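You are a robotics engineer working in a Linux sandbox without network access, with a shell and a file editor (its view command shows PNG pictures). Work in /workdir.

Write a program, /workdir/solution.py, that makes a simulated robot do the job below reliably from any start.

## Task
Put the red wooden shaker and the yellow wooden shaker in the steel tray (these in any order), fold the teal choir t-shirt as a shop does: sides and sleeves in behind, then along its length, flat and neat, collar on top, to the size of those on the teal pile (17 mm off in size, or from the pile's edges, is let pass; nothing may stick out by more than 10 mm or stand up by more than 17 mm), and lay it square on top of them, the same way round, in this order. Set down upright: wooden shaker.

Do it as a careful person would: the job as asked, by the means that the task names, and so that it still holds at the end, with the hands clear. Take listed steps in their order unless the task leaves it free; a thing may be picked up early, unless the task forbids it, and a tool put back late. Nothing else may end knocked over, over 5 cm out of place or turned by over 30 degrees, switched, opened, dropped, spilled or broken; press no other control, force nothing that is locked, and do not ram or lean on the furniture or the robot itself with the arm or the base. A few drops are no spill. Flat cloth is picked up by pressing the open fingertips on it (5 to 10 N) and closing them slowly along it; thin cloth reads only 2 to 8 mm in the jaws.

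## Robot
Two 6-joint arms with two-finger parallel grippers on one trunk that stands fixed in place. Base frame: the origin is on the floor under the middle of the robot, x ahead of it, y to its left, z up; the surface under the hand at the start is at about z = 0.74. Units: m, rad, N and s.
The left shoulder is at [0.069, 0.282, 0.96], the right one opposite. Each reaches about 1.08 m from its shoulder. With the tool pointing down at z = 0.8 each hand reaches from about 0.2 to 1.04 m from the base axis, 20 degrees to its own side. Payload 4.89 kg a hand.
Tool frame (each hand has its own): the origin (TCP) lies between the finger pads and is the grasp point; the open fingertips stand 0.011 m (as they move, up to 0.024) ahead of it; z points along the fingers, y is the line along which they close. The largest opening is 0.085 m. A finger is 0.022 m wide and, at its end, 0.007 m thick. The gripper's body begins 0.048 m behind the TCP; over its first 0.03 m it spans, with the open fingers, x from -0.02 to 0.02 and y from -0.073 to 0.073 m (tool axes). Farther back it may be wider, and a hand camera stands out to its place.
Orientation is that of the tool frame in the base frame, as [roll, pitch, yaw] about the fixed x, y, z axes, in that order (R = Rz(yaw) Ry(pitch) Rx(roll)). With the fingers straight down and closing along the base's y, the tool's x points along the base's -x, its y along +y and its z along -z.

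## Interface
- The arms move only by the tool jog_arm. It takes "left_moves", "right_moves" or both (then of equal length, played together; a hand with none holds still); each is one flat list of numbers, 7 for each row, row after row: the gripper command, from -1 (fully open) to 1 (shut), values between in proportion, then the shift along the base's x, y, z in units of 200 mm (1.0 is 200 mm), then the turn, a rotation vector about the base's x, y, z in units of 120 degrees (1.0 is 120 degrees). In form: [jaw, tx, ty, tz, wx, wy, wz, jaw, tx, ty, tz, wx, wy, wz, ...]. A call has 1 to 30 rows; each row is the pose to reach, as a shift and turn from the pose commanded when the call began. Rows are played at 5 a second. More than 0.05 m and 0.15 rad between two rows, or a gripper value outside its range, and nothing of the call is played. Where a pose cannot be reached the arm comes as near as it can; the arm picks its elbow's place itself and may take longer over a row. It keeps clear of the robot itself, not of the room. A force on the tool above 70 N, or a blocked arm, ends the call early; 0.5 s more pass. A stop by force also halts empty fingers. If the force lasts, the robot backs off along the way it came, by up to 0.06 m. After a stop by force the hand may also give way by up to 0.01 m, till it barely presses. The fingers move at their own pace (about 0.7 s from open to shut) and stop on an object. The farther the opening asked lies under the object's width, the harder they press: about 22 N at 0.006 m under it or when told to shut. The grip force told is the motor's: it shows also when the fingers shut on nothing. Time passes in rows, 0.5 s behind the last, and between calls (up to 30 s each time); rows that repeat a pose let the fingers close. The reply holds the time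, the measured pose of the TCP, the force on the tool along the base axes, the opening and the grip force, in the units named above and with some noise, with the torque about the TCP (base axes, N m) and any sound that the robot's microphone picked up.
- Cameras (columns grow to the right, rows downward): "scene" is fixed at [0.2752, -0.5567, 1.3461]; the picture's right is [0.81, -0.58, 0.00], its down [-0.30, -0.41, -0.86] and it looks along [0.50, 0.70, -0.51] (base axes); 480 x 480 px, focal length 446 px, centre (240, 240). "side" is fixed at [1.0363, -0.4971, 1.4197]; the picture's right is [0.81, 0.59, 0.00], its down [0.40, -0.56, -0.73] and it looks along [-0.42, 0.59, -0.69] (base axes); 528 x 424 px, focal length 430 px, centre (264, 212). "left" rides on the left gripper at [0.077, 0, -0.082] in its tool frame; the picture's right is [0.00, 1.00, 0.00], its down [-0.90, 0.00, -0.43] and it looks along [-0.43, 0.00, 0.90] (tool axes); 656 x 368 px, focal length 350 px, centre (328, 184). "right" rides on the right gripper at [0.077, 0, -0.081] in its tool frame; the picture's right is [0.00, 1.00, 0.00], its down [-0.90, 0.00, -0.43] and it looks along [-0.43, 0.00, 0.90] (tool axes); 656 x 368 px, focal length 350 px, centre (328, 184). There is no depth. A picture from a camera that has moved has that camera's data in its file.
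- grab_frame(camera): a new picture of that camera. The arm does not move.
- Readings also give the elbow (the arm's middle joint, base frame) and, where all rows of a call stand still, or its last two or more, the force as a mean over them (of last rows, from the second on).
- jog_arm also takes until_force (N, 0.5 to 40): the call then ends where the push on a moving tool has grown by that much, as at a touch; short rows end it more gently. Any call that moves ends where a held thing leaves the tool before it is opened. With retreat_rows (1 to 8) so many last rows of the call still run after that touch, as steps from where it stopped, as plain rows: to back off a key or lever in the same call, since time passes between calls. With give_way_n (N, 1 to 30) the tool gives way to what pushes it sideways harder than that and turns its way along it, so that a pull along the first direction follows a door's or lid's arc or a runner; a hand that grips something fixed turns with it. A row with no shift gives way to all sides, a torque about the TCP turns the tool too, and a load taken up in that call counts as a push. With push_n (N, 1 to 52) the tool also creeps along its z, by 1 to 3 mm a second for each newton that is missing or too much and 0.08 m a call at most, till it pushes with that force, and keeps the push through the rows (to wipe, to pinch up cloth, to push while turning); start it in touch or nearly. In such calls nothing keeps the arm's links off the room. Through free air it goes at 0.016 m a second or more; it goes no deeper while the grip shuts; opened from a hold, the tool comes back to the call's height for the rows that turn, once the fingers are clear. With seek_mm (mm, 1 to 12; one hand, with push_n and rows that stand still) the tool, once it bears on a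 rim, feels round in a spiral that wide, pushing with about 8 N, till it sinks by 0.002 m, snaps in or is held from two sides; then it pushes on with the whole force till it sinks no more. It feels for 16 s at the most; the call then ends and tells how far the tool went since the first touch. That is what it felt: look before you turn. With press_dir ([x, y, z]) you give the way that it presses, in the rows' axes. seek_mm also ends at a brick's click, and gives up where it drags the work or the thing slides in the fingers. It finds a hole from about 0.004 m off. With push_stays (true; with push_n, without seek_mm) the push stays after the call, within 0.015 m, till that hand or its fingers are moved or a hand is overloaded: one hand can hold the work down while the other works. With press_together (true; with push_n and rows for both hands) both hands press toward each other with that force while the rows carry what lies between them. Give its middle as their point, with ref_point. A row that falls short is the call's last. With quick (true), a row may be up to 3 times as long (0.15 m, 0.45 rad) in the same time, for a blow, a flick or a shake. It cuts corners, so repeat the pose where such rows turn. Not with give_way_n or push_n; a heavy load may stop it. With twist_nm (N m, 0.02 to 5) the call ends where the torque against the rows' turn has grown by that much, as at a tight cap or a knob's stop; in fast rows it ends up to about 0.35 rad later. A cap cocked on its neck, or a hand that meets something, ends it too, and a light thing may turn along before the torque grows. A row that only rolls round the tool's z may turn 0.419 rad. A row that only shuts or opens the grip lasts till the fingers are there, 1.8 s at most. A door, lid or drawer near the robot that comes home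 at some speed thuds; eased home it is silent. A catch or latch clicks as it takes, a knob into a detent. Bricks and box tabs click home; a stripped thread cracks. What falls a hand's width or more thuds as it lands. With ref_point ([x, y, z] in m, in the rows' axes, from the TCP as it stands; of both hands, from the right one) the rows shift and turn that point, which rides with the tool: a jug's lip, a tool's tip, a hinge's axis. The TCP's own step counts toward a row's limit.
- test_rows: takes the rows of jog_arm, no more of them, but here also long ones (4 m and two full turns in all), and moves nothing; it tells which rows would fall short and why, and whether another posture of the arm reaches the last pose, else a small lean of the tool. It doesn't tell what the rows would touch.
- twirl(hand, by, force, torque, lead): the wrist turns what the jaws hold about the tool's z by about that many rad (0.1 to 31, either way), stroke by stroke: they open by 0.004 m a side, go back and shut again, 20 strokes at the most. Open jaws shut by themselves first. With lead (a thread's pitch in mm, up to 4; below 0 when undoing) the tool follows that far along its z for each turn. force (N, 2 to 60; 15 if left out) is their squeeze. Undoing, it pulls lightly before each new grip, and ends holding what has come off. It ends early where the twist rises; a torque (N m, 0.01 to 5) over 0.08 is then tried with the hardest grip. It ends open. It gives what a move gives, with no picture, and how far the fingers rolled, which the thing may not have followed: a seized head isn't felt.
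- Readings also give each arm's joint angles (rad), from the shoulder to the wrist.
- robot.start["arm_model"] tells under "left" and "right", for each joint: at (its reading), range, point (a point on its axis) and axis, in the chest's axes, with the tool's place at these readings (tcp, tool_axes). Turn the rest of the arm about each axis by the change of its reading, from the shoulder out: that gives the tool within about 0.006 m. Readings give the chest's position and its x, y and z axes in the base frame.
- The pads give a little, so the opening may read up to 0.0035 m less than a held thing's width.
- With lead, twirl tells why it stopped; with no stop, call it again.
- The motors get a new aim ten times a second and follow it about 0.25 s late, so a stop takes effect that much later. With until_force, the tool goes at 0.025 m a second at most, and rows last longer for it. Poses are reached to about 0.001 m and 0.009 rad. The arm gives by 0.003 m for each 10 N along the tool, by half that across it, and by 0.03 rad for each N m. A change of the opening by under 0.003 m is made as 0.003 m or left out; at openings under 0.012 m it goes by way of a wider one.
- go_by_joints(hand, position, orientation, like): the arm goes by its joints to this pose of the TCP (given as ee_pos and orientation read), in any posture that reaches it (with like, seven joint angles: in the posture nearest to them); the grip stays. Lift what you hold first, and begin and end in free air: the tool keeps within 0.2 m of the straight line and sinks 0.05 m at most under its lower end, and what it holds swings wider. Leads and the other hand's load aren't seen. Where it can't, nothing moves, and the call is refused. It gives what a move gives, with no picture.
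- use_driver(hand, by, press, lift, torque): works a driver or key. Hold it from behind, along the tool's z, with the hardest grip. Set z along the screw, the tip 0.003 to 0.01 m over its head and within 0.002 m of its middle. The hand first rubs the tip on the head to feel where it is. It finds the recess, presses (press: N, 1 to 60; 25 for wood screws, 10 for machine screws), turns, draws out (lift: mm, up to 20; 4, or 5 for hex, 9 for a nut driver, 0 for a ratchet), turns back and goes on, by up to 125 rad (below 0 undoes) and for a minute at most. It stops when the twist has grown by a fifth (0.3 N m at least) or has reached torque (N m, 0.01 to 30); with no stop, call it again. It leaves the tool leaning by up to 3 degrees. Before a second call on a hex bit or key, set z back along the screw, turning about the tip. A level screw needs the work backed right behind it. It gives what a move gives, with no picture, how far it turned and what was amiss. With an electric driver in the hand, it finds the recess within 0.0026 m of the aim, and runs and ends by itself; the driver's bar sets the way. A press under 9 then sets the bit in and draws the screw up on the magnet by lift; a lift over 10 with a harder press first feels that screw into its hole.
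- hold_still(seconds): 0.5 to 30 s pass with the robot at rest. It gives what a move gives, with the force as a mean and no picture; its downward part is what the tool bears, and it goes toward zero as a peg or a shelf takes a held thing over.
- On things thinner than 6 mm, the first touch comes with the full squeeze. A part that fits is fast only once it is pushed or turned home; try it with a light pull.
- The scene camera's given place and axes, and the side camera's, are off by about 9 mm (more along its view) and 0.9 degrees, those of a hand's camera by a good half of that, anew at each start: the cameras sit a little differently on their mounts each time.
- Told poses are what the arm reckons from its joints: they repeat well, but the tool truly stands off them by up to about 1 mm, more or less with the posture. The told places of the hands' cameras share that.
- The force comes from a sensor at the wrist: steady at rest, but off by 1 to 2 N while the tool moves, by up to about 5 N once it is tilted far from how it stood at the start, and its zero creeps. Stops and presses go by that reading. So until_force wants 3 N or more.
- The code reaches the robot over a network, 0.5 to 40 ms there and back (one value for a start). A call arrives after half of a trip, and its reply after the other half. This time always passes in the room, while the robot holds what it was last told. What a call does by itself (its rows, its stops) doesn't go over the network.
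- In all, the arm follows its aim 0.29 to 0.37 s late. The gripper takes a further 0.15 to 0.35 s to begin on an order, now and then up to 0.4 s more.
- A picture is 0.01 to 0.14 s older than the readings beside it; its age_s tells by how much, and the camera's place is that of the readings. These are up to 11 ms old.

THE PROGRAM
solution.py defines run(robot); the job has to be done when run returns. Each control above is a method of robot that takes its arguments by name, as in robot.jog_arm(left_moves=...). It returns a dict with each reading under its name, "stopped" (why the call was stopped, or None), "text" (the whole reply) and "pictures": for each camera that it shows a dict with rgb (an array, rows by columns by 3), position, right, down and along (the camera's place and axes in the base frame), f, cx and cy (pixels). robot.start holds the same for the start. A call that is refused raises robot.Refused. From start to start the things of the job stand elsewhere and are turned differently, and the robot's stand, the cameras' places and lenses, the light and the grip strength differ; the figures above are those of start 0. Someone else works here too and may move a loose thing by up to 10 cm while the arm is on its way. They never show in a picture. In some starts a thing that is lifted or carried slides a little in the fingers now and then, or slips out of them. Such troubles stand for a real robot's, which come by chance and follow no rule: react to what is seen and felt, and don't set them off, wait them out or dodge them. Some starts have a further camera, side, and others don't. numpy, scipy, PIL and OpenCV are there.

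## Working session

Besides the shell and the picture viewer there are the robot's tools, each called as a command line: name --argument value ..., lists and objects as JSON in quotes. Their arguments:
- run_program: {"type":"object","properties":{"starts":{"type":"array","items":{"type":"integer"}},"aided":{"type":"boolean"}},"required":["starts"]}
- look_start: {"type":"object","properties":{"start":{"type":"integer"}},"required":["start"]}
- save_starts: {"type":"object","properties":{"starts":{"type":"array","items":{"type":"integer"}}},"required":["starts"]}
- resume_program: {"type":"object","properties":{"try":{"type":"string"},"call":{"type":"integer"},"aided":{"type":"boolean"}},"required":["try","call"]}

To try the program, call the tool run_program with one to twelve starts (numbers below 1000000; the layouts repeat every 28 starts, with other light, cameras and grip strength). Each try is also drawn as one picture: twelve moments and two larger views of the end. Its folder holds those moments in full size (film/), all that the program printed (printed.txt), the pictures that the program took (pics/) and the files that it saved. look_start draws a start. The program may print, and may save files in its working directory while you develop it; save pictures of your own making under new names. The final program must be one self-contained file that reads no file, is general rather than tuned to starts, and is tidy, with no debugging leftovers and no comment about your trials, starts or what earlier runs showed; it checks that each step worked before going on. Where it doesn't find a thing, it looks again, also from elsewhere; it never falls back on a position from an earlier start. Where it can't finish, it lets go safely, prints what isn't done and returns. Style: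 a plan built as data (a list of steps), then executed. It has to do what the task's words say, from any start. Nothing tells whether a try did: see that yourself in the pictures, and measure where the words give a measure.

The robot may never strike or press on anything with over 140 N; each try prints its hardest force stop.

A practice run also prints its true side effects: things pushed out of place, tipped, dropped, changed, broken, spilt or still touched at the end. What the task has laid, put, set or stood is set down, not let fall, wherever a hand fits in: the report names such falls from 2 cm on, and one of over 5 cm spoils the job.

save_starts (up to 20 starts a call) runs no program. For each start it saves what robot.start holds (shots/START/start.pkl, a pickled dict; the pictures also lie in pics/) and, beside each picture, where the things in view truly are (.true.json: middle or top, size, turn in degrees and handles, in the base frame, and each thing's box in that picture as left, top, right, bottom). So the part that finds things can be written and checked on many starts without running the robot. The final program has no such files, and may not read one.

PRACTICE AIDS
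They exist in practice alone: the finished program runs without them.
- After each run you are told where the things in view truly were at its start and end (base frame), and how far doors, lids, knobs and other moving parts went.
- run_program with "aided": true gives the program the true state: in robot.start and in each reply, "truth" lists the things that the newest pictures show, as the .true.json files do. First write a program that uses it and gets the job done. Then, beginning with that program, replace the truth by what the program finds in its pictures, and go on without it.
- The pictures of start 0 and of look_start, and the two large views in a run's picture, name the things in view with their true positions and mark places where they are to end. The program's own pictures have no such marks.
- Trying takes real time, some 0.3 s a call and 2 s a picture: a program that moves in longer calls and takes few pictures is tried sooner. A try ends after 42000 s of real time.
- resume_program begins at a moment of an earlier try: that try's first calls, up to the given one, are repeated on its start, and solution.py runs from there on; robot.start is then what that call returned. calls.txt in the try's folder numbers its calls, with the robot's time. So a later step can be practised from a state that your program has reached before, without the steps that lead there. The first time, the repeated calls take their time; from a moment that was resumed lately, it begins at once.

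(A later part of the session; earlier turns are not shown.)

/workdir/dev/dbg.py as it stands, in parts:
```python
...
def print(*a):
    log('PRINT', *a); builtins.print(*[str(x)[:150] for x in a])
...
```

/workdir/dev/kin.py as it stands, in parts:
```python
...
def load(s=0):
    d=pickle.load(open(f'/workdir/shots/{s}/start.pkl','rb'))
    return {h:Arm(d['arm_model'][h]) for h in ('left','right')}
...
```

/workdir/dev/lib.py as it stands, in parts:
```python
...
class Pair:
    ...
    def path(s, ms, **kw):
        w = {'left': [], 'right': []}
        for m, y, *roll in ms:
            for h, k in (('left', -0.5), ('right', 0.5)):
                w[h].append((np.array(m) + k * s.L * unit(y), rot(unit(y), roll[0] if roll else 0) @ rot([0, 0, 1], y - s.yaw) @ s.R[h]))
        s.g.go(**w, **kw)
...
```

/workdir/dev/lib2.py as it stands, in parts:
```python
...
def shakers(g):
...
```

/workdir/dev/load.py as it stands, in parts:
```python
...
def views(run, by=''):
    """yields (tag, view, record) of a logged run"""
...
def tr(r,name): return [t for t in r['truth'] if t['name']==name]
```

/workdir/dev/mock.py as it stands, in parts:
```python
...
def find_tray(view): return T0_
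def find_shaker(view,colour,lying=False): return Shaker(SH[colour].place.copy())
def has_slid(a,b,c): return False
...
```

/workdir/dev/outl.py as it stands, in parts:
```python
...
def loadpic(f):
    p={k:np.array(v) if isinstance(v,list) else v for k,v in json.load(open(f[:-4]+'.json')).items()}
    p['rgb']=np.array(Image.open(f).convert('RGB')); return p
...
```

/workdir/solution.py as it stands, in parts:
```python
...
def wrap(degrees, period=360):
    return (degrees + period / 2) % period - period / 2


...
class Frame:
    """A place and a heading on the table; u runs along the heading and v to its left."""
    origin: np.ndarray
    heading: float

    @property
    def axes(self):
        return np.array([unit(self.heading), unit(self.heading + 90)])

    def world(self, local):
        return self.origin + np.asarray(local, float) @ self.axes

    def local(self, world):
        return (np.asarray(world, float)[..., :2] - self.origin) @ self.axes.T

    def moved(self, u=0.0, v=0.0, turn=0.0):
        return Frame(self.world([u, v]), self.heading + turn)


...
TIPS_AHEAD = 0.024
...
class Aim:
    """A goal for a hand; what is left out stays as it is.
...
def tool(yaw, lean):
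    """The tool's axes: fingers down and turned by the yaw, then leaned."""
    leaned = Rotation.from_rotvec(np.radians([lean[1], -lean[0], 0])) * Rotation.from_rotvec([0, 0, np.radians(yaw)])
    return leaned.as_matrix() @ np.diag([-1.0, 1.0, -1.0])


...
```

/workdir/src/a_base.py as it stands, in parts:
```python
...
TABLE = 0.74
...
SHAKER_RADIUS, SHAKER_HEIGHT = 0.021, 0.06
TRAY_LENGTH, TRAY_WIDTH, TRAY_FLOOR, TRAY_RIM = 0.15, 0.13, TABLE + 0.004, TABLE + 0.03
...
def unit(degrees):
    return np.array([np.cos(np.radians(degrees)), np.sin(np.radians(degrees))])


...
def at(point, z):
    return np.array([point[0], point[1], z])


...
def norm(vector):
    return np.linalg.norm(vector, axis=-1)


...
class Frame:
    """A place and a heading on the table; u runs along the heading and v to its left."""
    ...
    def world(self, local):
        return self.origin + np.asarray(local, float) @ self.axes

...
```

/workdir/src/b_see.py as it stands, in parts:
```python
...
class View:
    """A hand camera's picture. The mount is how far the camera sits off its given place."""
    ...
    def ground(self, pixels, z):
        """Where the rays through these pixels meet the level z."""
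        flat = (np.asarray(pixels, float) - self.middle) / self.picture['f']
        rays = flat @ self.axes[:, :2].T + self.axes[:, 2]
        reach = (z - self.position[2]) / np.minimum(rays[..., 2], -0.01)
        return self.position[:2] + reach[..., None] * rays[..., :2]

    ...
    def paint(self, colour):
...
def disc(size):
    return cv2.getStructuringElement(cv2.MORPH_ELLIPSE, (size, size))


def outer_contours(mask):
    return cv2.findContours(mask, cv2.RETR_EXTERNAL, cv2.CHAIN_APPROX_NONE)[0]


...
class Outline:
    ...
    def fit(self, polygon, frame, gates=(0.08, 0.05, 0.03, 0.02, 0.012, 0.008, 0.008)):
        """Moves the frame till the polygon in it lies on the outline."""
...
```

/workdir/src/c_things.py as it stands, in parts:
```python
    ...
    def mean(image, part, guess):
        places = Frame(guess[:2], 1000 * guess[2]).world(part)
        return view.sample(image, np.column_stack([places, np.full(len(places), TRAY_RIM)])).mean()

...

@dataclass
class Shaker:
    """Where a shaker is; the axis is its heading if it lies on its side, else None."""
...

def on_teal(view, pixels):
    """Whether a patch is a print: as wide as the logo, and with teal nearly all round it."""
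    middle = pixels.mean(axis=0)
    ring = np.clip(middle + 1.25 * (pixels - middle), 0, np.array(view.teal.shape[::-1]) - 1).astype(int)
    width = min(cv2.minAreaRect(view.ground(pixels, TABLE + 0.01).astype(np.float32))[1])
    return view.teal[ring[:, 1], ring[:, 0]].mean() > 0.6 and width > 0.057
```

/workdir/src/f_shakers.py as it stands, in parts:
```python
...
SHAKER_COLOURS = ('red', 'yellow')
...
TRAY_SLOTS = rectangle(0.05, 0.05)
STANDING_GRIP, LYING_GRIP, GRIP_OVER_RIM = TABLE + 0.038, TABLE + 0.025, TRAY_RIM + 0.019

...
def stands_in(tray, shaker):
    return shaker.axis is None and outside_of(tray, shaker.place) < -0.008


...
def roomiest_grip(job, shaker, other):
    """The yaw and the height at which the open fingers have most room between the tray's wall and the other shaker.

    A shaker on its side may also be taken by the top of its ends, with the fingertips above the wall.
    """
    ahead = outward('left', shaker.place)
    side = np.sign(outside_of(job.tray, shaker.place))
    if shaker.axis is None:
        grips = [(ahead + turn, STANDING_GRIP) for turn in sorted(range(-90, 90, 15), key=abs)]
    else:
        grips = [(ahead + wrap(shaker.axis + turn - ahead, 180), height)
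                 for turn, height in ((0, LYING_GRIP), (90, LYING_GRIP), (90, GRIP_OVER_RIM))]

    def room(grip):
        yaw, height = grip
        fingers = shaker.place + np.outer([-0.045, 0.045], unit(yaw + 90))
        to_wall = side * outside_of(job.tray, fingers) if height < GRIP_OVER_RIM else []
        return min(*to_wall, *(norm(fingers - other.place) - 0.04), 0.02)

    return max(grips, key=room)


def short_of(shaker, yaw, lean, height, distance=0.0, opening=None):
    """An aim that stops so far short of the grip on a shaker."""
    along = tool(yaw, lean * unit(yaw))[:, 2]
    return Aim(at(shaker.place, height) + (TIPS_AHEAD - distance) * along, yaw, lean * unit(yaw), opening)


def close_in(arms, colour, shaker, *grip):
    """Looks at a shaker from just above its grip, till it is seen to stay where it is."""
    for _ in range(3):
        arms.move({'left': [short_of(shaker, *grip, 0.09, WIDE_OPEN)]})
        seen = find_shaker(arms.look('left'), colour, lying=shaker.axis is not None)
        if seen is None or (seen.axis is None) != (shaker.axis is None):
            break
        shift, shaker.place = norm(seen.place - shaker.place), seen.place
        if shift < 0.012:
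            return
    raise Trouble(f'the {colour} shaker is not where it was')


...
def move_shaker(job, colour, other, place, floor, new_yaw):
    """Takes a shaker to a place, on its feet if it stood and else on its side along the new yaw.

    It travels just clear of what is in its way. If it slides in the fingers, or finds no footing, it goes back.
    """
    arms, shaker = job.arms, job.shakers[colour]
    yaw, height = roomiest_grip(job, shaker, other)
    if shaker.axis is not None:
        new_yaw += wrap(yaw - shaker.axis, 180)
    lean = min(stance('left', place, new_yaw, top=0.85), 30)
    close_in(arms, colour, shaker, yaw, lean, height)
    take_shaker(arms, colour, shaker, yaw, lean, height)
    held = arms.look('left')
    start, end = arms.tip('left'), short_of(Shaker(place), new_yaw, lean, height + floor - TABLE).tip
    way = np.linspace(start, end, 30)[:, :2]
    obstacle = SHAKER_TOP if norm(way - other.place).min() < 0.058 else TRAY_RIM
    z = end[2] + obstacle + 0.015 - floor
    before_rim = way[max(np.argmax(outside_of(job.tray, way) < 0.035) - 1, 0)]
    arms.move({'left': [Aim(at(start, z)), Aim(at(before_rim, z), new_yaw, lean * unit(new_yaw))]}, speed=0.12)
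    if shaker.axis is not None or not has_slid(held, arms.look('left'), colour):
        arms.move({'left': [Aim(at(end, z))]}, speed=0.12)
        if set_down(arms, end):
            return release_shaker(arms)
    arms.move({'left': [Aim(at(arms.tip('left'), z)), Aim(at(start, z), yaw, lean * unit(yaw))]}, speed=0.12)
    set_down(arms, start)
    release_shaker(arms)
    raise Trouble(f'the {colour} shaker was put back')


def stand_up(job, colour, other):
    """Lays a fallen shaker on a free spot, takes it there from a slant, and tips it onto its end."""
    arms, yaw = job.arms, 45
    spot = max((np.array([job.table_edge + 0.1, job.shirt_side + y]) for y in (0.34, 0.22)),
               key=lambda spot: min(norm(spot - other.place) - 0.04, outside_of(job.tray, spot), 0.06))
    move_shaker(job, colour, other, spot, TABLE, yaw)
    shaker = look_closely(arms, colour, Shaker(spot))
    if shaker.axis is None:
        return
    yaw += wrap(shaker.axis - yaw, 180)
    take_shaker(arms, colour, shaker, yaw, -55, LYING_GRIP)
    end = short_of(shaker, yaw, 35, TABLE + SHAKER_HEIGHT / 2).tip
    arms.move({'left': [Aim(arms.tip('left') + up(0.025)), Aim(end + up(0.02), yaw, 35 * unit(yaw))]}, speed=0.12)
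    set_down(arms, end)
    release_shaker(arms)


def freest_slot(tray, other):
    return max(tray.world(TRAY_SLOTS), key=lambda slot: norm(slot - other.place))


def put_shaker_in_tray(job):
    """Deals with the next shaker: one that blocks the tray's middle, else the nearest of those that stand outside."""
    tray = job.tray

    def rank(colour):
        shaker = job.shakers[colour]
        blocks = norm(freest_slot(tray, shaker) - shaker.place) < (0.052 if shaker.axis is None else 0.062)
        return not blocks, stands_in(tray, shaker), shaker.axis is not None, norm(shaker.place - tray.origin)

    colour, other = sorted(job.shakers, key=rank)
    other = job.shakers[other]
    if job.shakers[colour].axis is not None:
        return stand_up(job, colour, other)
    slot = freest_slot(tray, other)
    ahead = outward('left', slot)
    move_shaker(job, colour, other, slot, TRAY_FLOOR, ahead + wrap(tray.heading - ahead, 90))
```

run_program --starts '[12,0,2,3,4,6,9,10,13,15,18,27]' --aided true

```text
start 12: the program ran to its end; ended at 161 s after 114 calls; force stops 0; side effects: none; picture: runs/034_start12/film.png
truly, at the start (base frame, m): wooden shaker middle [0.643, 0.035, 0.77], turned -109.0 degrees; choir tray top [0.886, 0.217, 0.744], turned -65.0 degrees; wooden shaker middle [0.744, 0.194, 0.77], turned -94.0 degrees; teal choir t-shirt middle [0.873, -0.171, 0.742], its own corners (two of the hem, then the upper outer ends) [[0.637, -0.012, 0.742], [0.647, -0.344, 0.742], [0.995, -0.42, 0.743], [0.98, 0.084, 0.743]], the middle of its top edge [1.076, -0.165, 0.742], 100% lying open
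truly, at the end (base frame, m): wooden shaker middle [0.919, 0.208, 0.774], turned -23.0 degrees; choir tray top [0.886, 0.217, 0.744], turned -65.0 degrees; wooden shaker middle [0.85, 0.228, 0.774], turned -30.0 degrees; teal choir t-shirt middle [0.873, -0.171, 0.742], its own corners (two of the hem, then the upper outer ends) [[0.637, -0.012, 0.742], [0.647, -0.344, 0.742], [0.995, -0.42, 0.743], [0.98, 0.084, 0.743]], the middle of its top edge [1.076, -0.165, 0.742], 100% lying open; steel tray middle [0.886, 0.217, 0.755], turned -65.0 degrees; folded teal t-shirt middle [0.928, -0.614, 0.771], turned -104.0 degrees; folded teal t-shirt middle [0.926, -0.612, 0.75], turned -107.0 degrees
put the shakers in the tray: dropped on purpose
put the shakers in the tray: dropped on purpose
The job is done.

start 0: the program ran to its end; ended at 237 s after 229 calls; force stops 0; side effects: none; picture: runs/034_start0/film.png
truly, at the start (base frame, m): wooden shaker middle [0.663, 0.058, 0.77], turned -112.0 degrees; choir tray top [0.825, 0.125, 0.744], turned -78.0 degrees; wooden shaker middle [0.667, 0.221, 0.77], turned -91.0 degrees; teal choir t-shirt middle [0.882, -0.23, 0.742], its own corners (two of the hem, then the upper outer ends) [[0.65, -0.064, 0.742], [0.651, -0.397, 0.742], [0.997, -0.482, 0.743], [0.996, 0.022, 0.743]], the middle of its top edge [1.085, -0.23, 0.742], 100% lying open; steel tray middle [0.825, 0.125, 0.755], turned -78.0 degrees
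truly, at the end (base frame, m): wooden shaker middle [0.767, 0.087, 0.8], turned -64.0 degrees; choir tray top [0.825, 0.125, 0.744], turned -78.0 degrees; wooden shaker middle [0.667, 0.221, 0.77], turned -91.0 degrees; teal choir t-shirt middle [0.882, -0.23, 0.742], its own corners (two of the hem, then the upper outer ends) [[0.65, -0.064, 0.742], [0.651, -0.397, 0.742], [0.997, -0.482, 0.743], [0.996, 0.022, 0.743]], the middle of its top edge [1.085, -0.23, 0.742], 100% lying open; steel tray middle [0.825, 0.125, 0.755], turned -78.0 degrees; folded teal t-shirt middle [0.898, -0.654, 0.771], turned -106.0 degrees; folded teal t-shirt middle [0.897, -0.651, 0.75], turned -109.0 degrees
put the shakers in the tray: dropped on purpose
put the shakers in the tray: the red shaker was not found
put the shakers in the tray: the red shaker was not found
put the shakers in the tray: the red shaker was not found
put the shakers in the tray: the red shaker was not found
put the shakers in the tray: the red shaker was not found
put the shakers in the tray: the red shaker was not found
put the shakers in the tray: the red shaker was not found
put the shakers in the tray: the red shaker was not found
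put the shakers in the tray: the red shaker was not found
put the shakers in the tray: the red shaker was not found
Not done: put the shakers in the tray

start 2: the program ran to its end; ended at 220 s after 144 calls; force stops 0; side effects: none; picture: runs/034_start2/film.png
truly, at the start (base frame, m): wooden shaker middle [0.769, 0.044, 0.77], turned -81.0 degrees; choir tray top [0.887, 0.21, 0.744], turned -104.0 degrees; wooden shaker middle [0.659, 0.119, 0.77], turned -114.0 degrees; teal choir t-shirt middle [0.866, -0.153, 0.742], its own corners (two of the hem, then the upper outer ends) [[0.64, 0.02, 0.742], [0.63, -0.312, 0.742], [0.973, -0.409, 0.743], [0.989, 0.095, 0.743]], the middle of its top edge [1.069, -0.16, 0.742], 100% lying open; steel tray middle [0.887, 0.21, 0.755], turned -104.0 degrees
truly, at the end (base frame, m): wooden shaker middle [0.915, 0.229, 0.774], turned 51.0 degrees; choir tray top [0.887, 0.21, 0.744], turned -104.0 degrees; wooden shaker middle [0.855, 0.192, 0.774], turned -132.0 degrees; teal choir t-shirt middle [0.866, -0.153, 0.742], its own corners (two of the hem, then the upper outer ends) [[0.64, 0.02, 0.742], [0.63, -0.312, 0.742], [0.973, -0.409, 0.743], [0.989, 0.095, 0.743]], the middle of its top edge [1.069, -0.16, 0.742], 100% lying open; steel tray middle [0.887, 0.21, 0.755], turned -104.0 degrees; folded teal t-shirt middle [0.865, -0.589, 0.771], turned -106.0 degrees; folded teal t-shirt middle [0.863, -0.585, 0.75], turned -109.0 degrees
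put the shakers in the tray: dropped on purpose
put the shakers in the tray: dropped on purpose
The job is done.

start 3: the program ran to its end; ended at 216 s after 150 calls; force stops 0; side effects: none; picture: runs/034_start3/film.png
truly, at the start (base frame, m): wooden shaker middle [0.714, 0.067, 0.77], turned -5.0 degrees; choir tray top [0.864, 0.08, 0.744], turned -91.0 degrees; wooden shaker middle [0.781, 0.203, 0.77], turned -81.0 degrees; teal choir t-shirt middle [0.891, -0.274, 0.742], its own corners (two of the hem, then the upper outer ends) [[0.662, -0.104, 0.742], [0.657, -0.437, 0.742], [1.002, -0.528, 0.743], [1.009, -0.023, 0.743]], the middle of its top edge [1.094, -0.277, 0.742], 100% lying open; steel tray middle [0.864, 0.08, 0.755], turned -91.0 degrees
truly, at the end (base frame, m): wooden shaker middle [0.887, 0.054, 0.774], turned -120.0 degrees; choir tray top [0.864, 0.08, 0.744], turned -91.0 degrees; wooden shaker middle [0.837, 0.105, 0.774], turned -75.0 degrees; teal choir t-shirt middle [0.891, -0.274, 0.742], its own corners (two of the hem, then the upper outer ends) [[0.662, -0.104, 0.742], [0.657, -0.437, 0.742], [1.002, -0.528, 0.743], [1.009, -0.023, 0.743]], the middle of its top edge [1.094, -0.277, 0.742], 100% lying open; steel tray middle [0.864, 0.08, 0.755], turned -91.0 degrees; folded teal t-shirt middle [0.824, -0.722, 0.771], turned -79.0 degrees; folded teal t-shirt middle [0.823, -0.713, 0.75], turned -82.0 degrees
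put the shakers in the tray: dropped on purpose
put the shakers in the tray: dropped on purpose
The job is done.

start 4: the program ran to its end; ended at 225 s after 165 calls; force stops 0; side effects: none; picture: runs/034_start4/film.png
truly, at the start (base frame, m): wooden shaker middle [0.711, 0.088, 0.77], turned -154.0 degrees; choir tray top [0.861, 0.188, 0.744], turned -104.0 degrees; wooden shaker middle [0.719, 0.255, 0.77], turned -54.0 degrees; teal choir t-shirt middle [0.893, -0.209, 0.742], its own corners (two of the hem, then the upper outer ends) [[0.668, -0.033, 0.742], [0.655, -0.366, 0.742], [0.997, -0.465, 0.743], [1.018, 0.039, 0.743]], the middle of its top edge [1.096, -0.217, 0.742], 100% lying open
truly, at the end (base frame, m): wooden shaker middle [0.83, 0.169, 0.774], turned -147.0 degrees; choir tray top [0.861, 0.188, 0.744], turned -104.0 degrees; wooden shaker middle [0.889, 0.205, 0.774], turned -93.0 degrees; teal choir t-shirt middle [0.893, -0.209, 0.742], its own corners (two of the hem, then the upper outer ends) [[0.668, -0.033, 0.742], [0.655, -0.366, 0.742], [0.997, -0.465, 0.743], [1.018, 0.039, 0.743]], the middle of its top edge [1.096, -0.217, 0.742], 100% lying open; steel tray middle [0.861, 0.188, 0.755], turned -104.0 degrees; folded teal t-shirt middle [0.897, -0.649, 0.771], turned -94.0 degrees; folded teal t-shirt middle [0.895, -0.649, 0.75], turned -96.0 degrees
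put the shakers in the tray: dropped on purpose
put the shakers in the tray: dropped on purpose
put the shakers in the tray: the red shaker is not where it was
The job is done.

start 6: the program ran to its end; ended at 228 s after 156 calls; force stops 0; side effects: none; picture: runs/034_start6/film.png
truly, at the start (base frame, m): wooden shaker middle [0.727, 0.045, 0.77], turned -112.0 degrees; choir tray top [0.865, 0.194, 0.744], turned -76.0 degrees; wooden shaker middle [0.701, 0.197, 0.77], turned -55.0 degrees; teal choir t-shirt middle [0.862, -0.162, 0.742], its own corners (two of the hem, then the upper outer ends) [[0.625, -0.004, 0.742], [0.637, -0.337, 0.742], [0.986, -0.41, 0.743], [0.968, 0.094, 0.743]], the middle of its top edge [1.065, -0.155, 0.742], 100% lying open; steel tray middle [0.865, 0.194, 0.755], turned -76.0 degrees
truly, at the end (base frame, m): wooden shaker middle [0.846, 0.165, 0.774], turned 40.0 degrees; choir tray top [0.865, 0.194, 0.744], turned -76.0 degrees; wooden shaker middle [0.882, 0.225, 0.774], turned -158.0 degrees; teal choir t-shirt middle [0.862, -0.162, 0.742], its own corners (two of the hem, then the upper outer ends) [[0.625, -0.004, 0.742], [0.637, -0.337, 0.742], [0.986, -0.41, 0.743], [0.968, 0.094, 0.743]], the middle of its top edge [1.065, -0.155, 0.742], 100% lying open; steel tray middle [0.865, 0.194, 0.755], turned -76.0 degrees; folded teal t-shirt middle [0.916, -0.616, 0.771], turned -75.0 degrees; folded teal t-shirt middle [0.914, -0.607, 0.75], turned -77.0 degrees
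put the shakers in the tray: dropped on purpose
put the shakers in the tray: dropped on purpose
put the shakers in the tray: stopped in row 5 (left hand): the held thing left the tool; the commanded pose is now the measured one
The job is done.

start 9: the program ran to its end; ended at 263 s after 245 calls; force stops 0; side effects: none; picture: runs/034_start9/film.png
truly, at the start (base frame, m): wooden shaker middle [0.69, -0.027, 0.77], turned -94.0 degrees; choir tray top [0.863, 0.051, 0.744], turned -92.0 degrees; wooden shaker middle [0.708, 0.158, 0.77], turned -67.0 degrees; teal choir t-shirt middle [0.902, -0.267, 0.742], its own corners (two of the hem, then the upper outer ends) [[0.67, -0.102, 0.742], [0.671, -0.435, 0.742], [1.018, -0.519, 0.743], [1.016, -0.014, 0.743]], the middle of its top edge [1.105, -0.266, 0.742], 100% lying open; steel tray middle [0.863, 0.051, 0.755], turned -92.0 degrees
truly, at the end (base frame, m): wooden shaker middle [0.69, -0.027, 0.77], turned -94.0 degrees; choir tray top [0.863, 0.051, 0.744], turned -92.0 degrees; wooden shaker middle [0.815, 0.112, 0.8], turned -46.0 degrees; teal choir t-shirt middle [0.902, -0.267, 0.742], its own corners (two of the hem, then the upper outer ends) [[0.67, -0.102, 0.742], [0.671, -0.435, 0.742], [1.018, -0.519, 0.743], [1.016, -0.014, 0.743]], the middle of its top edge [1.105, -0.266, 0.742], 100% lying open; folded teal t-shirt middle [0.828, -0.678, 0.771], turned -93.0 degrees; folded teal t-shirt middle [0.827, -0.678, 0.75], turned -95.0 degrees; steel tray middle [0.863, 0.051, 0.755], turned -92.0 degrees
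put the shakers in the tray: dropped on purpose
put the shakers in the tray: the tray or a shaker was not found
put the shakers in the tray: the yellow shaker was not found
put the shakers in the tray: the tray or a shaker was not found
put the shakers in the tray: the yellow shaker was not found
put the shakers in the tray: the tray or a shaker was not found
put the shakers in the tray: the tray or a shaker was not found
put the shakers in the tray: the tray or a shaker was not found
put the shakers in the tray: the tray or a shaker was not found
put the shakers in the tray: the tray or a shaker was not found
put the shakers in the tray: the tray or a shaker was not found
Not done: put the shakers in the tray

start 10: the program ran to its end; ended at 225 s after 150 calls; force stops 0; side effects: none; picture: runs/034_start10/film.png
truly, at the start (base frame, m): wooden shaker middle [0.809, -0.069, 0.77], turned -83.0 degrees; choir tray top [0.877, 0.063, 0.744], turned -97.0 degrees; wooden shaker middle [0.661, 0.166, 0.77], turned -97.0 degrees; teal choir t-shirt middle [0.862, -0.261, 0.742], its own corners (two of the hem, then the upper outer ends) [[0.628, -0.098, 0.742], [0.633, -0.431, 0.742], [0.981, -0.512, 0.743], [0.972, -0.007, 0.743]], the middle of its top edge [1.065, -0.258, 0.742], 100% lying open; steel tray middle [0.877, 0.063, 0.755], turned -97.0 degrees
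truly, at the end (base frame, m): wooden shaker middle [0.848, 0.041, 0.774], turned 100.0 degrees; choir tray top [0.877, 0.063, 0.744], turned -97.0 degrees; wooden shaker middle [0.904, 0.085, 0.774], turned -22.0 degrees; teal choir t-shirt middle [0.862, -0.261, 0.742], its own corners (two of the hem, then the upper outer ends) [[0.628, -0.098, 0.742], [0.633, -0.431, 0.742], [0.981, -0.512, 0.742], [0.972, -0.008, 0.742]], the middle of its top edge [1.065, -0.258, 0.742], 100% lying open; steel tray middle [0.877, 0.063, 0.755], turned -97.0 degrees; folded teal t-shirt middle [0.864, -0.723, 0.771], turned -65.0 degrees; folded teal t-shirt middle [0.861, -0.722, 0.75], turned -67.0 degrees
put the shakers in the tray: dropped on purpose
put the shakers in the tray: dropped on purpose
The job is done.

start 13: the program ran to its end; ended at 159 s after 114 calls; force stops 0; side effects: none; picture: runs/034_start13/film.png
truly, at the start (base frame, m): wooden shaker middle [0.703, 0.009, 0.77], turned -114.0 degrees; choir tray top [0.832, 0.058, 0.744], turned -87.0 degrees; wooden shaker middle [0.667, 0.134, 0.77], turned -25.0 degrees; teal choir t-shirt middle [0.836, -0.255, 0.742], its own corners (two of the hem, then the upper outer ends) [[0.61, -0.08, 0.742], [0.599, -0.413, 0.742], [0.942, -0.511, 0.743], [0.959, -0.006, 0.743]], the middle of its top edge [1.039, -0.261, 0.742], 100% lying open; steel tray middle [0.832, 0.058, 0.755], turned -87.0 degrees; folded teal t-shirt middle [0.823, -0.68, 0.771], turned -89.0 degrees; folded teal t-shirt middle [0.822, -0.677, 0.75], turned -92.0 degrees
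truly, at the end (base frame, m): wooden shaker middle [0.861, 0.033, 0.774], turned -66.0 degrees; choir tray top [0.833, 0.058, 0.744], turned -87.0 degrees; wooden shaker middle [0.806, 0.081, 0.774], turned 107.0 degrees; teal choir t-shirt middle [0.836, -0.255, 0.742], its own corners (two of the hem, then the upper outer ends) [[0.61, -0.08, 0.742], [0.599, -0.413, 0.742], [0.942, -0.511, 0.743], [0.959, -0.006, 0.743]], the middle of its top edge [1.039, -0.261, 0.742], 100% lying open; steel tray middle [0.833, 0.058, 0.755], turned -87.0 degrees; folded teal t-shirt middle [0.823, -0.68, 0.771], turned -89.0 degrees; folded teal t-shirt middle [0.822, -0.677, 0.75], turned -92.0 degrees
put the shakers in the tray: dropped on purpose
put the shakers in the tray: dropped on purpose
The job is done.

start 15: the program ran to its end; ended at 210 s after 140 calls; force stops 0; side effects: none; picture: runs/034_start15/film.png
truly, at the start (base frame, m): wooden shaker middle [0.801, 0.065, 0.77], turned -71.0 degrees; choir tray top [0.822, 0.191, 0.744], turned -90.0 degrees; wooden shaker middle [0.654, 0.152, 0.77], turned -21.0 degrees; teal choir t-shirt middle [0.866, -0.23, 0.742], its own corners (two of the hem, then the upper outer ends) [[0.635, -0.064, 0.742], [0.634, -0.397, 0.742], [0.981, -0.483, 0.743], [0.981, 0.022, 0.743]], the middle of its top edge [1.069, -0.23, 0.742], 100% lying open; steel tray middle [0.822, 0.191, 0.755], turned -90.0 degrees
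truly, at the end (base frame, m): wooden shaker middle [0.848, 0.214, 0.774], turned 132.0 degrees; choir tray top [0.822, 0.191, 0.744], turned -90.0 degrees; wooden shaker middle [0.796, 0.166, 0.774], turned -110.0 degrees; teal choir t-shirt middle [0.866, -0.23, 0.742], its own corners (two of the hem, then the upper outer ends) [[0.635, -0.064, 0.742], [0.634, -0.397, 0.742], [0.981, -0.483, 0.743], [0.981, 0.022, 0.743]], the middle of its top edge [1.069, -0.23, 0.742], 100% lying open; steel tray middle [0.822, 0.191, 0.755], turned -90.0 degrees; folded teal t-shirt middle [0.782, -0.627, 0.771], turned -69.0 degrees; folded teal t-shirt middle [0.779, -0.623, 0.75], turned -71.0 degrees
put the shakers in the tray: dropped on purpose
put the shakers in the tray: dropped on purpose
The job is done.

start 18: the program ran to its end; ended at 214 s after 144 calls; force stops 0; side effects: none; picture: runs/034_start18/film.png
truly, at the start (base frame, m): wooden shaker middle [0.644, 0.085, 0.77], turned -106.0 degrees; choir tray top [0.875, 0.169, 0.744], turned -75.0 degrees; wooden shaker middle [0.638, 0.194, 0.77], turned -85.0 degrees; teal choir t-shirt middle [0.836, -0.219, 0.742], its own corners (two of the hem, then the upper outer ends) [[0.609, -0.045, 0.742], [0.6, -0.378, 0.742], [0.944, -0.474, 0.743], [0.958, 0.03, 0.743]], the middle of its top edge [1.039, -0.224, 0.742], 100% lying open; steel tray middle [0.875, 0.169, 0.755], turned -75.0 degrees
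truly, at the end (base frame, m): wooden shaker middle [0.858, 0.136, 0.774], turned 28.0 degrees; choir tray top [0.876, 0.17, 0.744], turned -75.0 degrees; wooden shaker middle [0.893, 0.199, 0.774], turned 8.0 degrees; teal choir t-shirt middle [0.836, -0.219, 0.742], its own corners (two of the hem, then the upper outer ends) [[0.609, -0.045, 0.742], [0.6, -0.378, 0.742], [0.944, -0.474, 0.742], [0.958, 0.03, 0.742]], the middle of its top edge [1.039, -0.224, 0.742], 100% lying open; steel tray middle [0.876, 0.17, 0.755], turned -75.0 degrees; folded teal t-shirt middle [0.853, -0.642, 0.771], turned -95.0 degrees; folded teal t-shirt middle [0.852, -0.643, 0.75], turned -97.0 degrees
put the shakers in the tray: dropped on purpose
put the shakers in the tray: dropped on purpose
The job is done.

start 27: the program ran to its end; ended at 251 s after 226 calls; force stops 0; side effects: choir red on the floor; picture: runs/034_start27/film.png
truly, at the start (base frame, m): wooden shaker middle [0.661, -0.055, 0.77], turned -77.0 degrees; choir tray top [0.885, 0.08, 0.744], turned -124.0 degrees; wooden shaker middle [0.731, -0.03, 0.77], turned -61.0 degrees; teal choir t-shirt middle [0.841, -0.316, 0.742], its own corners (two of the hem, then the upper outer ends) [[0.602, -0.161, 0.742], [0.618, -0.493, 0.742], [0.967, -0.563, 0.743], [0.944, -0.059, 0.743]], the middle of its top edge [1.044, -0.307, 0.742], 100% lying open
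truly, at the end (base frame, m): wooden shaker middle [0.371, -0.13, 0.021], turned -107.0 degrees; choir tray top [0.886, 0.081, 0.744], turned -124.0 degrees; wooden shaker middle [0.794, -0.036, 0.761], turned 146.0 degrees; teal choir t-shirt middle [0.841, -0.316, 0.742], its own corners (two of the hem, then the upper outer ends) [[0.602, -0.161, 0.742], [0.618, -0.493, 0.742], [0.967, -0.563, 0.743], [0.944, -0.059, 0.743]], the middle of its top edge [1.044, -0.307, 0.742], 100% lying open; folded teal t-shirt middle [0.868, -0.742, 0.771], turned -63.0 degrees; folded teal t-shirt middle [0.864, -0.743, 0.75], turned -66.0 degrees; steel tray middle [0.886, 0.081, 0.755], turned -124.0 degrees
put the shakers in the tray: dropped on purpose
put the shakers in the tray: dropped on purpose
put the shakers in the tray: the tray or a shaker was not found
put the shakers in the tray: the tray or a shaker was not found
put the shakers in the tray: the tray or a shaker was not found
put the shakers in the tray: the tray or a shaker was not found
put the shakers in the tray: the tray or a shaker was not found
put the shakers in the tray: the tray or a shaker was not found
put the shakers in the tray: the tray or a shaker was not found
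put the shakers in the tray: the tray or a shaker was not found
put the shakers in the tray: the tray or a shaker was not found
Not done: put the shakers in the tray
```

```bash
cd /workdir; cp -r src src_bak7 && python - <<'EOF'
p='/workdir/src/c_things.py'; s=open(p).read()
a=s.index("@dataclass\nclass Shaker:"); b=s.index("def on_teal(")
s=s[:a]+'''STANDING, LYING, ON_THE_RIM = range(3)


@dataclass
class Shaker:
    """Where a shaker is and how. If it lies on its side, the axis is its heading."""
    place: np.ndarray
    posture: int = STANDING
    axis: float = None
    misfit: float = 0.0

    def rims(self):
        """Points round both ends of its painted part."""
        ring = 0.02 * unit(np.arange(0, 360, 15)).T
        if self.posture != LYING:
            foot = TRAY_RIM if self.posture == ON_THE_RIM else TABLE
            return np.array([at(self.place + point, foot + z) for point in ring for z in (0.012, SHAKER_HEIGHT)])
        frame = Frame(self.place, self.axis)
        return np.array([at(frame.world([u, v]), TABLE + SHAKER_RADIUS + z) for v, z in ring for u in (-0.029, 0.029)])


def fit_shaker(view, pixels, expected):
    """The cylinder that best explains a silhouette. Shade and reflections blur it, so the expected posture leads."""
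    ways = unit(np.arange(0, 360, 15))
    extents = (pixels @ ways).max(axis=0)
    start = view.ground(pixels.mean(axis=0), TABLE + 0.03)

    def misfit(guess, posture):
        rims = Shaker(guess[:2], posture, *(1000 * guess[2:])).rims()
        return ((view.pixels(rims) @ ways).max(axis=0) - extents) * norm(rims[0] - view.position) / view.picture['f']

    fits = [(least_squares(misfit, [*start, *axis], loss='soft_l1', f_scale=0.002, diff_step=1e-3, args=[posture]),
             posture) for posture, *axis in ([STANDING], [ON_THE_RIM], [LYING, 0.03], [LYING, 0.09], [LYING, 0.15])]
    best, posture = min(fits, key=lambda fit: fit[0].cost * (1 if fit[1] == expected else 4))
    return Shaker(best.x[:2], posture, *(1000 * best.x[2:]), misfit=float(np.median(abs(best.fun))))


def find_shaker(view, colour, expected=STANDING):
    """The shaker of that colour, or None. The shirts' yellow logos are passed over."""
    centimetre = disc(int(0.005 * view.picture['f'] / (view.position[2] - TRAY_RIM)) * 2 + 1)
    painted = cv2.morphologyEx(view.paint(colour), cv2.MORPH_CLOSE, centimetre)
    cv2.drawContours(painted, outer_contours(painted), -1, 1, cv2.FILLED)
    contours = outer_contours(cv2.morphologyEx(painted, cv2.MORPH_OPEN, centimetre))
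    around_fingers = cv2.erode(view.clear, disc(7))
    fits = []
    for contour in contours:
        pixels = cv2.convexHull(contour)[:, 0]
        area = cv2.contourArea(view.ground(pixels, TABLE + 0.04).astype(np.float32))
        whole = around_fingers[pixels[:, 1], pixels[:, 0]].all()
        if whole and 0.0008 < area < 0.008 and not on_teal(view, pixels):
            fits.append(fit_shaker(view, pixels.astype(float), expected))
    return min((fit for fit in fits if fit.misfit < 0.003), key=lambda fit: fit.misfit, default=None)


'''+s[b:]
open(p,'w').write(s)
EOF
cat > dev/t54.py <<'EOF'
# shaker finder (3 postures) on all logged views with truth
exec(open('/workdir/dev/un.py').read())
cv2.setNumThreads(1)
F='/workdir/dev/shk2.pkl'
if not os.path.exists(F):
    D=[]
    for d in sorted(glob.glob('/workdir/runs/0[23]*')):
        if not os.path.exists(d+'/views.txt'): continue
        fs=[f for f in sorted(glob.glob(d+'/pics/*.png')) if not os.path.basename(f).startswith('000')]
        seen=set()
        for f,l in zip(fs,open(d+'/views.txt')):
            r=json.loads(l); T=tr(r,'wooden shaker')
            if not f.endswith(r['hand']+'.png') or not T or r['w']<.08: continue
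            if not any(k in r['by'] for k in ('look_at_shakers','look_closely','close_in','move_shaker/take_shaker')): continue
            key=(tuple(np.round(r['pose'][0],2)),str([t['centre'] for t in T]))
            if key in seen: continue
            seen.add(key); D.append((f,r['pose'],r['w'],r['mount'],r['by'],[(t['centre'],t['tilt']) for t in T]))
    pickle.dump(D,open(F,'wb'))
D=pickle.load(open(F,'rb')); print(len(D))
def job(i):
    f,pose,w,m,by,T=D[i]
    v=View(loadpic(f),[np.array(x) for x in pose],w,np.array(m)); out=[]
    for c in SHAKER_COLOURS:
        try: s=find_shaker(v,c)
        except Trouble: s=None
        if s is None or s.place[0]<.59: continue
        t,tilt=min(T,key=lambda t:norm(t[0][:2]-s.place)); e=norm(t[:2]-s.place)
        p=ON_THE_RIM if t[2]>.79 else LYING if 45<tilt<135 else STANDING
        out.append((f.split('runs/')[1],by.split('/')[0],c,p,s.posture,round(e,4),round(s.misfit,4),tilt))
    return out
from multiprocessing import Pool
from collections import Counter
with Pool(2) as p: R=sum(p.map(job,range(len(D)),8),[])
for k,n in sorted(Counter((r[1],r[3],r[4]) for r in R).items()): print(k,n)
for r in R:
    if r[3]!=r[4] or r[5]>.008: print(r)
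EOF
time python dev/t54.py | cut -c1-200 | head -100
```

```text
1377
('look_at_shakers', 0, 0) 603
('look_at_shakers', 0, 2) 27
('look_at_shakers', 1, 0) 8
('look_at_shakers', 1, 1) 123
('look_at_shakers', 2, 1) 1
('look_at_shakers', 2, 2) 18
('look_closely', 0, 0) 462
('look_closely', 1, 1) 214
('look_closely', 2, 2) 9
('move_shaker', 0, 0) 258
('move_shaker', 1, 1) 84
('020_start1/pics/017_left.png', 'move_shaker', 'yellow', 0, 0, np.float64(0.0096), 0.0006, 0)
('024_start24/pics/034_left.png', 'look_at_shakers', 'yellow', 0, 2, np.float64(0.0218), 0.0008, 0)
('024_start3/pics/037_left.png', 'look_at_shakers', 'yellow', 0, 2, np.float64(0.0236), 0.0007, 0)
('024_start4/pics/017_left.png', 'look_at_shakers', 'yellow', 0, 2, np.float64(0.0171), 0.0007, 0)
('024_start4/pics/034_left.png', 'look_at_shakers', 'yellow', 0, 2, np.float64(0.028), 0.0013, 0)
('025_start0/pics/040_left.png', 'move_shaker', 'yellow', 0, 0, np.float64(0.0108), 0.0007, 0)
('025_start24/pics/034_left.png', 'look_at_shakers', 'yellow', 0, 2, np.float64(0.0215), 0.0008, 0)
('025_start4/pics/017_left.png', 'look_at_shakers', 'yellow', 0, 2, np.float64(0.0171), 0.0006, 0)
('028_start40/pics/020_left.png', 'move_shaker', 'yellow', 0, 0, np.float64(0.0215), 0.0003, 0)
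('028_start50/pics/034_left.png', 'look_at_shakers', 'yellow', 0, 2, np.float64(0.0229), 0.0006, 0)
('028_start50/pics/053_left.png', 'look_at_shakers', 'yellow', 0, 2, np.float64(0.0232), 0.0007, 0)
('028_start54/pics/034_left.png', 'look_at_shakers', 'red', 0, 2, np.float64(0.0263), 0.0007, 0)
('028_start54/pics/059_left.png', 'look_at_shakers', 'red', 0, 2, np.float64(0.0351), 0.0005, 0)
('028_start54/pics/069_left.png', 'move_shaker', 'red', 0, 0, np.float64(0.0104), 0.0013, 0)
('028_start54/pics/085_left.png', 'look_at_shakers', 'red', 0, 2, np.float64(0.0301), 0.0004, 0)
('028_start54/pics/090_left.png', 'move_shaker', 'red', 0, 0, np.float64(0.0098), 0.0015, 0)
('029_start57/pics/027_left.png', 'look_at_shakers', 'yellow', 0, 2, np.float64(0.0174), 0.0006, 0)
('029_start60/pics/017_left.png', 'look_at_shakers', 'yellow', 0, 2, np.float64(0.0155), 0.0007, 0)
('029_start60/pics/034_left.png', 'look_at_shakers', 'yellow', 0, 2, np.float64(0.0246), 0.0009, 0)
('029_start75/pics/054_left.png', 'look_at_shakers', 'yellow', 0, 2, np.float64(0.0237), 0.0008, 0)
('033_start0/pics/081_left.png', 'look_at_shakers', 'red', 1, 0, np.float64(0.0125), 0.0026, 90)
('033_start0/pics/194_left.png', 'look_at_shakers', 'red', 1, 0, np.float64(0.0121), 0.0025, 90)
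('033_start1/pics/088_left.png', 'look_at_shakers', 'yellow', 0, 2, np.float64(0.0177), 0.0007, 180)
('033_start12/pics/051_left.png', 'look_at_shakers', 'red', 1, 0, np.float64(0.0137), 0.0021, 92)
('033_start14/pics/032_left.png', 'look_at_shakers', 'red', 1, 0, np.float64(0.0162), 0.0024, 90)
('033_start14/pics/050_left.png', 'look_at_shakers', 'red', 1, 0, np.float64(0.0158), 0.0026, 90)
('033_start14/pics/050_left.png', 'look_at_shakers', 'yellow', 0, 2, np.float64(0.0204), 0.0006, 0)
('033_start14/pics/107_left.png', 'look_at_shakers', 'yellow', 0, 2, np.float64(0.025), 0.0007, 0)
('033_start22/pics/022_left.png', 'move_shaker', 'yellow', 0, 0, np.float64(0.0366), 0.0006, 1)
('033_start22/pics/151_left.png', 'look_at_shakers', 'yellow', 0, 2, np.float64(0.0209), 0.0006, 180)
('033_start24/pics/136_left.png', 'look_at_shakers', 'yellow', 0, 2, np.float64(0.02), 0.0006, 180)
('033_start8/pics/111_left.png', 'look_at_shakers', 'yellow', 0, 2, np.float64(0.0202), 0.0006, 180)
('034_start13/pics/114_left.png', 'look_at_shakers', 'yellow', 0, 2, np.float64(0.019), 0.0005, 0)
('034_start15/pics/143_left.png', 'look_at_shakers', 'yellow', 0, 2, np.float64(0.016), 0.0006, 180)
('034_start18/pics/062_left.png', 'look_at_shakers', 'red', 1, 0, np.float64(0.0138), 0.0015, 90)
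('034_start18/pics/095_left.png', 'look_at_shakers', 'red', 1, 0, np.float64(0.0136), 0.0014, 90)
('034_start18/pics/117_left.png', 'look_at_shakers', 'red', 1, 0, np.float64(0.0136), 0.0015, 90)
('034_start2/pics/145_left.png', 'look_at_shakers', 'yellow', 0, 2, np.float64(0.0207), 0.0007, 180)
('034_start3/pics/154_left.png', 'look_at_shakers', 'yellow', 0, 2, np.float64(0.0174), 0.0004, 0)
('034_start4/pics/017_left.png', 'look_at_shakers', 'yellow', 0, 2, np.float64(0.0161), 0.0006, 0)
('034_start4/pics/093_left.png', 'look_at_shakers', 'yellow', 0, 2, np.float64(0.0191), 0.0004, 180)
('034_start9/pics/127_left.png', 'look_at_shakers', 'yellow', 2, 1, np.float64(0.0316), 0.0011, 0)
real	2m1.857s
user	3m55.043s
sys	0m4.454s
```

```bash
cd /workdir && python - <<'EOF'
p='/workdir/src/c_things.py'; s=open(p).read()
s=s.replace('''    def rims(self):
        """Points round both ends of its painted part."""
        ring = 0.02 * unit(np.arange(0, 360, 15)).T
        if self.posture != LYING:
            foot = TRAY_RIM if self.posture == ON_THE_RIM else TABLE
            return np.array([at(self.place + point, foot + z) for point in ring for z in (0.012, SHAKER_HEIGHT)])
''','''    @property
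    def foot(self):
        return TRAY_RIM if self.posture == ON_THE_RIM else TABLE

    def rims(self):
        """Points round both ends of its painted part."""
        ring = 0.02 * unit(np.arange(0, 360, 15)).T
        if self.posture != LYING:
            return np.array([at(self.place + point, self.foot + z) for point in ring for z in (0.012, SHAKER_HEIGHT)])
''')
open(p,'w').write(s)
p='/workdir/src/f_shakers.py'; s=open(p).read()
def rep(a,b):
    global s
    assert s.count(a)==1,(a,s.count(a)); s=s.replace(a,b)
rep("STANDING_GRIP, LYING_GRIP, GRIP_OVER_RIM = TABLE + 0.038, TABLE + 0.025, TRAY_RIM + 0.019","STANDING_GRIP, LYING_GRIP, GRIP_OVER_RIM = 0.038, 0.025, 0.049")
rep("return shaker.axis is None and outside_of","return shaker.posture == STANDING and outside_of")
rep('''    if shaker.axis is None:
        grips = [(ahead + turn, STANDING_GRIP) for turn in sorted(range(-90, 90, 15), key=abs)]
    else:
        grips = [(ahead + wrap(shaker.axis + turn - ahead, 180), height)
                 for turn, height in ((0, LYING_GRIP), (90, LYING_GRIP), (90, GRIP_OVER_RIM))]
''','''    if shaker.posture == LYING:
        grips = [(ahead + wrap(shaker.axis + turn - ahead, 180), height)
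                 for turn, height in ((0, LYING_GRIP), (90, LYING_GRIP), (90, GRIP_OVER_RIM))]
    else:
        grips = [(ahead + turn, STANDING_GRIP) for turn in sorted(range(-90, 90, 15), key=abs)]
''')
rep("if height < GRIP_OVER_RIM else []","if shaker.foot + height < TABLE + GRIP_OVER_RIM else []")
rep('''    along = tool(yaw, lean * unit(yaw))[:, 2]
    return Aim(at(shaker.place, height) + (TIPS_AHEAD - distance) * along, yaw, lean * unit(yaw), opening)
''','''    grip, along = at(shaker.place, shaker.foot + height), tool(yaw, lean * unit(yaw))[:, 2]
    return Aim(grip + (TIPS_AHEAD - distance) * along, yaw, lean * unit(yaw), opening)
''')
rep("colour, lying=shaker.axis is not None)","colour, shaker.posture)")
rep("if seen is None or (seen.axis is None) != (shaker.axis is None):","if seen is None or seen.posture != shaker.posture:")
rep("    if shaker.axis is not None:\n        new_yaw","    if shaker.posture == LYING:\n        new_yaw")
rep("if shaker.axis is not None or not has_slid","if shaker.posture == LYING or not has_slid")
rep("    if shaker.axis is None:\n        return\n","    if shaker.posture != LYING:\n        return\n")
rep("short_of(shaker, yaw, 35, TABLE + SHAKER_HEIGHT / 2)","short_of(shaker, yaw, 35, SHAKER_HEIGHT / 2)")
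rep('''        blocks = norm(freest_slot(tray, shaker) - shaker.place) < (0.052 if shaker.axis is None else 0.062)
        return not blocks, stands_in(tray, shaker), shaker.axis is not None, norm(shaker.place - tray.origin)
''','''        lying = shaker.posture == LYING
        blocks = norm(freest_slot(tray, shaker) - shaker.place) < (0.062 if lying else 0.052)
        return not blocks, stands_in(tray, shaker), lying, norm(shaker.place - tray.origin)
''')
rep("if job.shakers[colour].axis is not None:","if job.shakers[colour].posture == LYING:")
open(p,'w').write(s)
EOF
grep -n "axis" src/f_shakers.py; sed -i 's/def find_shaker(view,colour,lying=False):/def find_shaker(view,colour,expected=0):/' dev/mock.py; cat src/*.py > solution.py; awk 'length>120' solution.py; python dev/mock.py 0 9 24; python -m pyflakes solution.py 2>/dev/null | head; grep -n "DROP" -A3 runs/034_start9/log.txt runs/034_start0/log.txt | cut -c1-200; cat runs/034_start9/calls.txt | sed -n 20,36p
```

```text
14:    return np.where(beyond.max(axis=-1) > 0, norm(np.maximum(beyond, 0)), beyond.max(axis=-1))
70:        grips = [(ahead + wrap(shaker.axis + turn - ahead, 180), height)
116:    was, now = (view.paint(colour)[120:-3, middle - 20:middle + 21].mean(axis=1) for view in (before, after))
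139:        new_yaw += wrap(yaw - shaker.axis, 180)
169:    yaw += wrap(shaker.axis - yaw, 180)
0 The job is done.
   calls 115 t 226
9 The job is done.
   calls 115 t 225
24 The job is done.
   calls 108 t 215
runs/034_start9/log.txt:39:DROP yellow 0.054
runs/034_start9/log.txt-40-[27] move_shaker/has_slid t=37.6 real=81 l: [0.814 0.108 0.798] y=-2 l=0 w=0.0403 F=[-0.1, -0.1, -0.7] 
runs/034_start9/log.txt-41-[28] move_shaker/has_slid t=38.9 real=83 l: [0.814 0.109 0.798] y=-2 l=0 w=0.0703 F=[0.0, 0.1, -0.4] 
runs/034_start9/log.txt-42-PRINT put the shakers in the tray: dropped on purpose
--
runs/034_start0/log.txt:40:DROP red 0.041
runs/034_start0/log.txt-41-[27] move_shaker/has_slid t=38.1 real=78 l: [0.769 0.085 0.799] y=12 l=0 w=0.0415 F=[0.4, -0.3, -0.4] 
runs/034_start0/log.txt-42-[28] move_shaker/has_slid t=39.6 real=81 l: [0.769 0.085 0.799] y=12 l=0 w=0.0703 F=[0.1, -0.7, 0.0] 
runs/034_start0/log.txt-43-PRINT put the shakers in the tray: dropped on purpose
20 27.3 s grab_frame
21 29.0 s jog_arm
22 32.4 s jog_arm
23 34.6 s jog_arm
24 34.6 s grab_frame
25 36.3 s jog_arm
26 36.3 s grab_frame
27 37.6 s jog_arm
28 38.9 s jog_arm
29 40.4 s jog_arm
30 42.2 s jog_arm
31 42.2 s grab_frame
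32 44.2 s jog_arm
33 44.3 s grab_frame
34 45.9 s jog_arm
35 45.9 s grab_frame
36 48.1 s jog_arm
```

```bash
cd /workdir && cat src/*.py dev/dbg.py > solution.py && echo "
PLAN = PLAN[:2]" >> solution.py
```

```text
(no output)
```

resume_program --try "034_start9" --call 30 --aided true

```text
start 9: the program ran to its end; ended at 120 s after 56 calls; force stops 0; side effects: none; picture: runs/035_start9/film.png
truly, at the start (base frame, m): wooden shaker middle [0.69, -0.027, 0.77], turned -94.0 degrees; choir tray top [0.863, 0.051, 0.744], turned -92.0 degrees; wooden shaker middle [0.708, 0.158, 0.77], turned -67.0 degrees; teal choir t-shirt middle [0.902, -0.267, 0.742], its own corners (two of the hem, then the upper outer ends) [[0.67, -0.102, 0.742], [0.671, -0.435, 0.742], [1.018, -0.519, 0.743], [1.016, -0.014, 0.743]], the middle of its top edge [1.105, -0.266, 0.742], 100% lying open; steel tray middle [0.863, 0.051, 0.755], turned -92.0 degrees
truly, at the end (base frame, m): wooden shaker middle [0.835, 0.025, 0.774], turned -60.0 degrees; choir tray top [0.863, 0.051, 0.744], turned -92.0 degrees; wooden shaker middle [0.888, 0.073, 0.774], turned -26.0 degrees; teal choir t-shirt middle [0.902, -0.267, 0.742], its own corners (two of the hem, then the upper outer ends) [[0.67, -0.102, 0.742], [0.671, -0.435, 0.742], [1.018, -0.519, 0.743], [1.016, -0.014, 0.743]], the middle of its top edge [1.105, -0.266, 0.742], 100% lying open; steel tray middle [0.863, 0.051, 0.755], turned -92.0 degrees; folded teal t-shirt middle [0.828, -0.678, 0.771], turned -93.0 degrees; folded teal t-shirt middle [0.827, -0.678, 0.75], turned -95.0 degrees
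The job is done.
```

resume_program --try "034_start0" --call 30 --aided true

```text
start 0: the program ran to its end; ended at 136 s after 68 calls; force stops 0; side effects: none; picture: runs/036_start0/film.png
truly, at the start (base frame, m): wooden shaker middle [0.663, 0.058, 0.77], turned -112.0 degrees; choir tray top [0.825, 0.125, 0.744], turned -78.0 degrees; wooden shaker middle [0.667, 0.221, 0.77], turned -91.0 degrees; teal choir t-shirt middle [0.882, -0.23, 0.742], its own corners (two of the hem, then the upper outer ends) [[0.65, -0.064, 0.742], [0.651, -0.397, 0.742], [0.997, -0.482, 0.743], [0.996, 0.022, 0.743]], the middle of its top edge [1.085, -0.23, 0.742], 100% lying open; steel tray middle [0.825, 0.125, 0.755], turned -78.0 degrees
truly, at the end (base frame, m): wooden shaker middle [0.854, 0.105, 0.774], turned -27.0 degrees; choir tray top [0.825, 0.125, 0.744], turned -78.0 degrees; wooden shaker middle [0.794, 0.144, 0.774], turned -68.0 degrees; teal choir t-shirt middle [0.882, -0.23, 0.742], its own corners (two of the hem, then the upper outer ends) [[0.65, -0.064, 0.742], [0.651, -0.397, 0.742], [0.997, -0.482, 0.743], [0.996, 0.022, 0.743]], the middle of its top edge [1.085, -0.23, 0.742], 100% lying open; steel tray middle [0.825, 0.125, 0.755], turned -78.0 degrees; folded teal t-shirt middle [0.898, -0.654, 0.771], turned -106.0 degrees; folded teal t-shirt middle [0.897, -0.651, 0.75], turned -109.0 degrees
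put the shakers in the tray: the fingers have no proper hold on the yellow shaker
The job is done.
```

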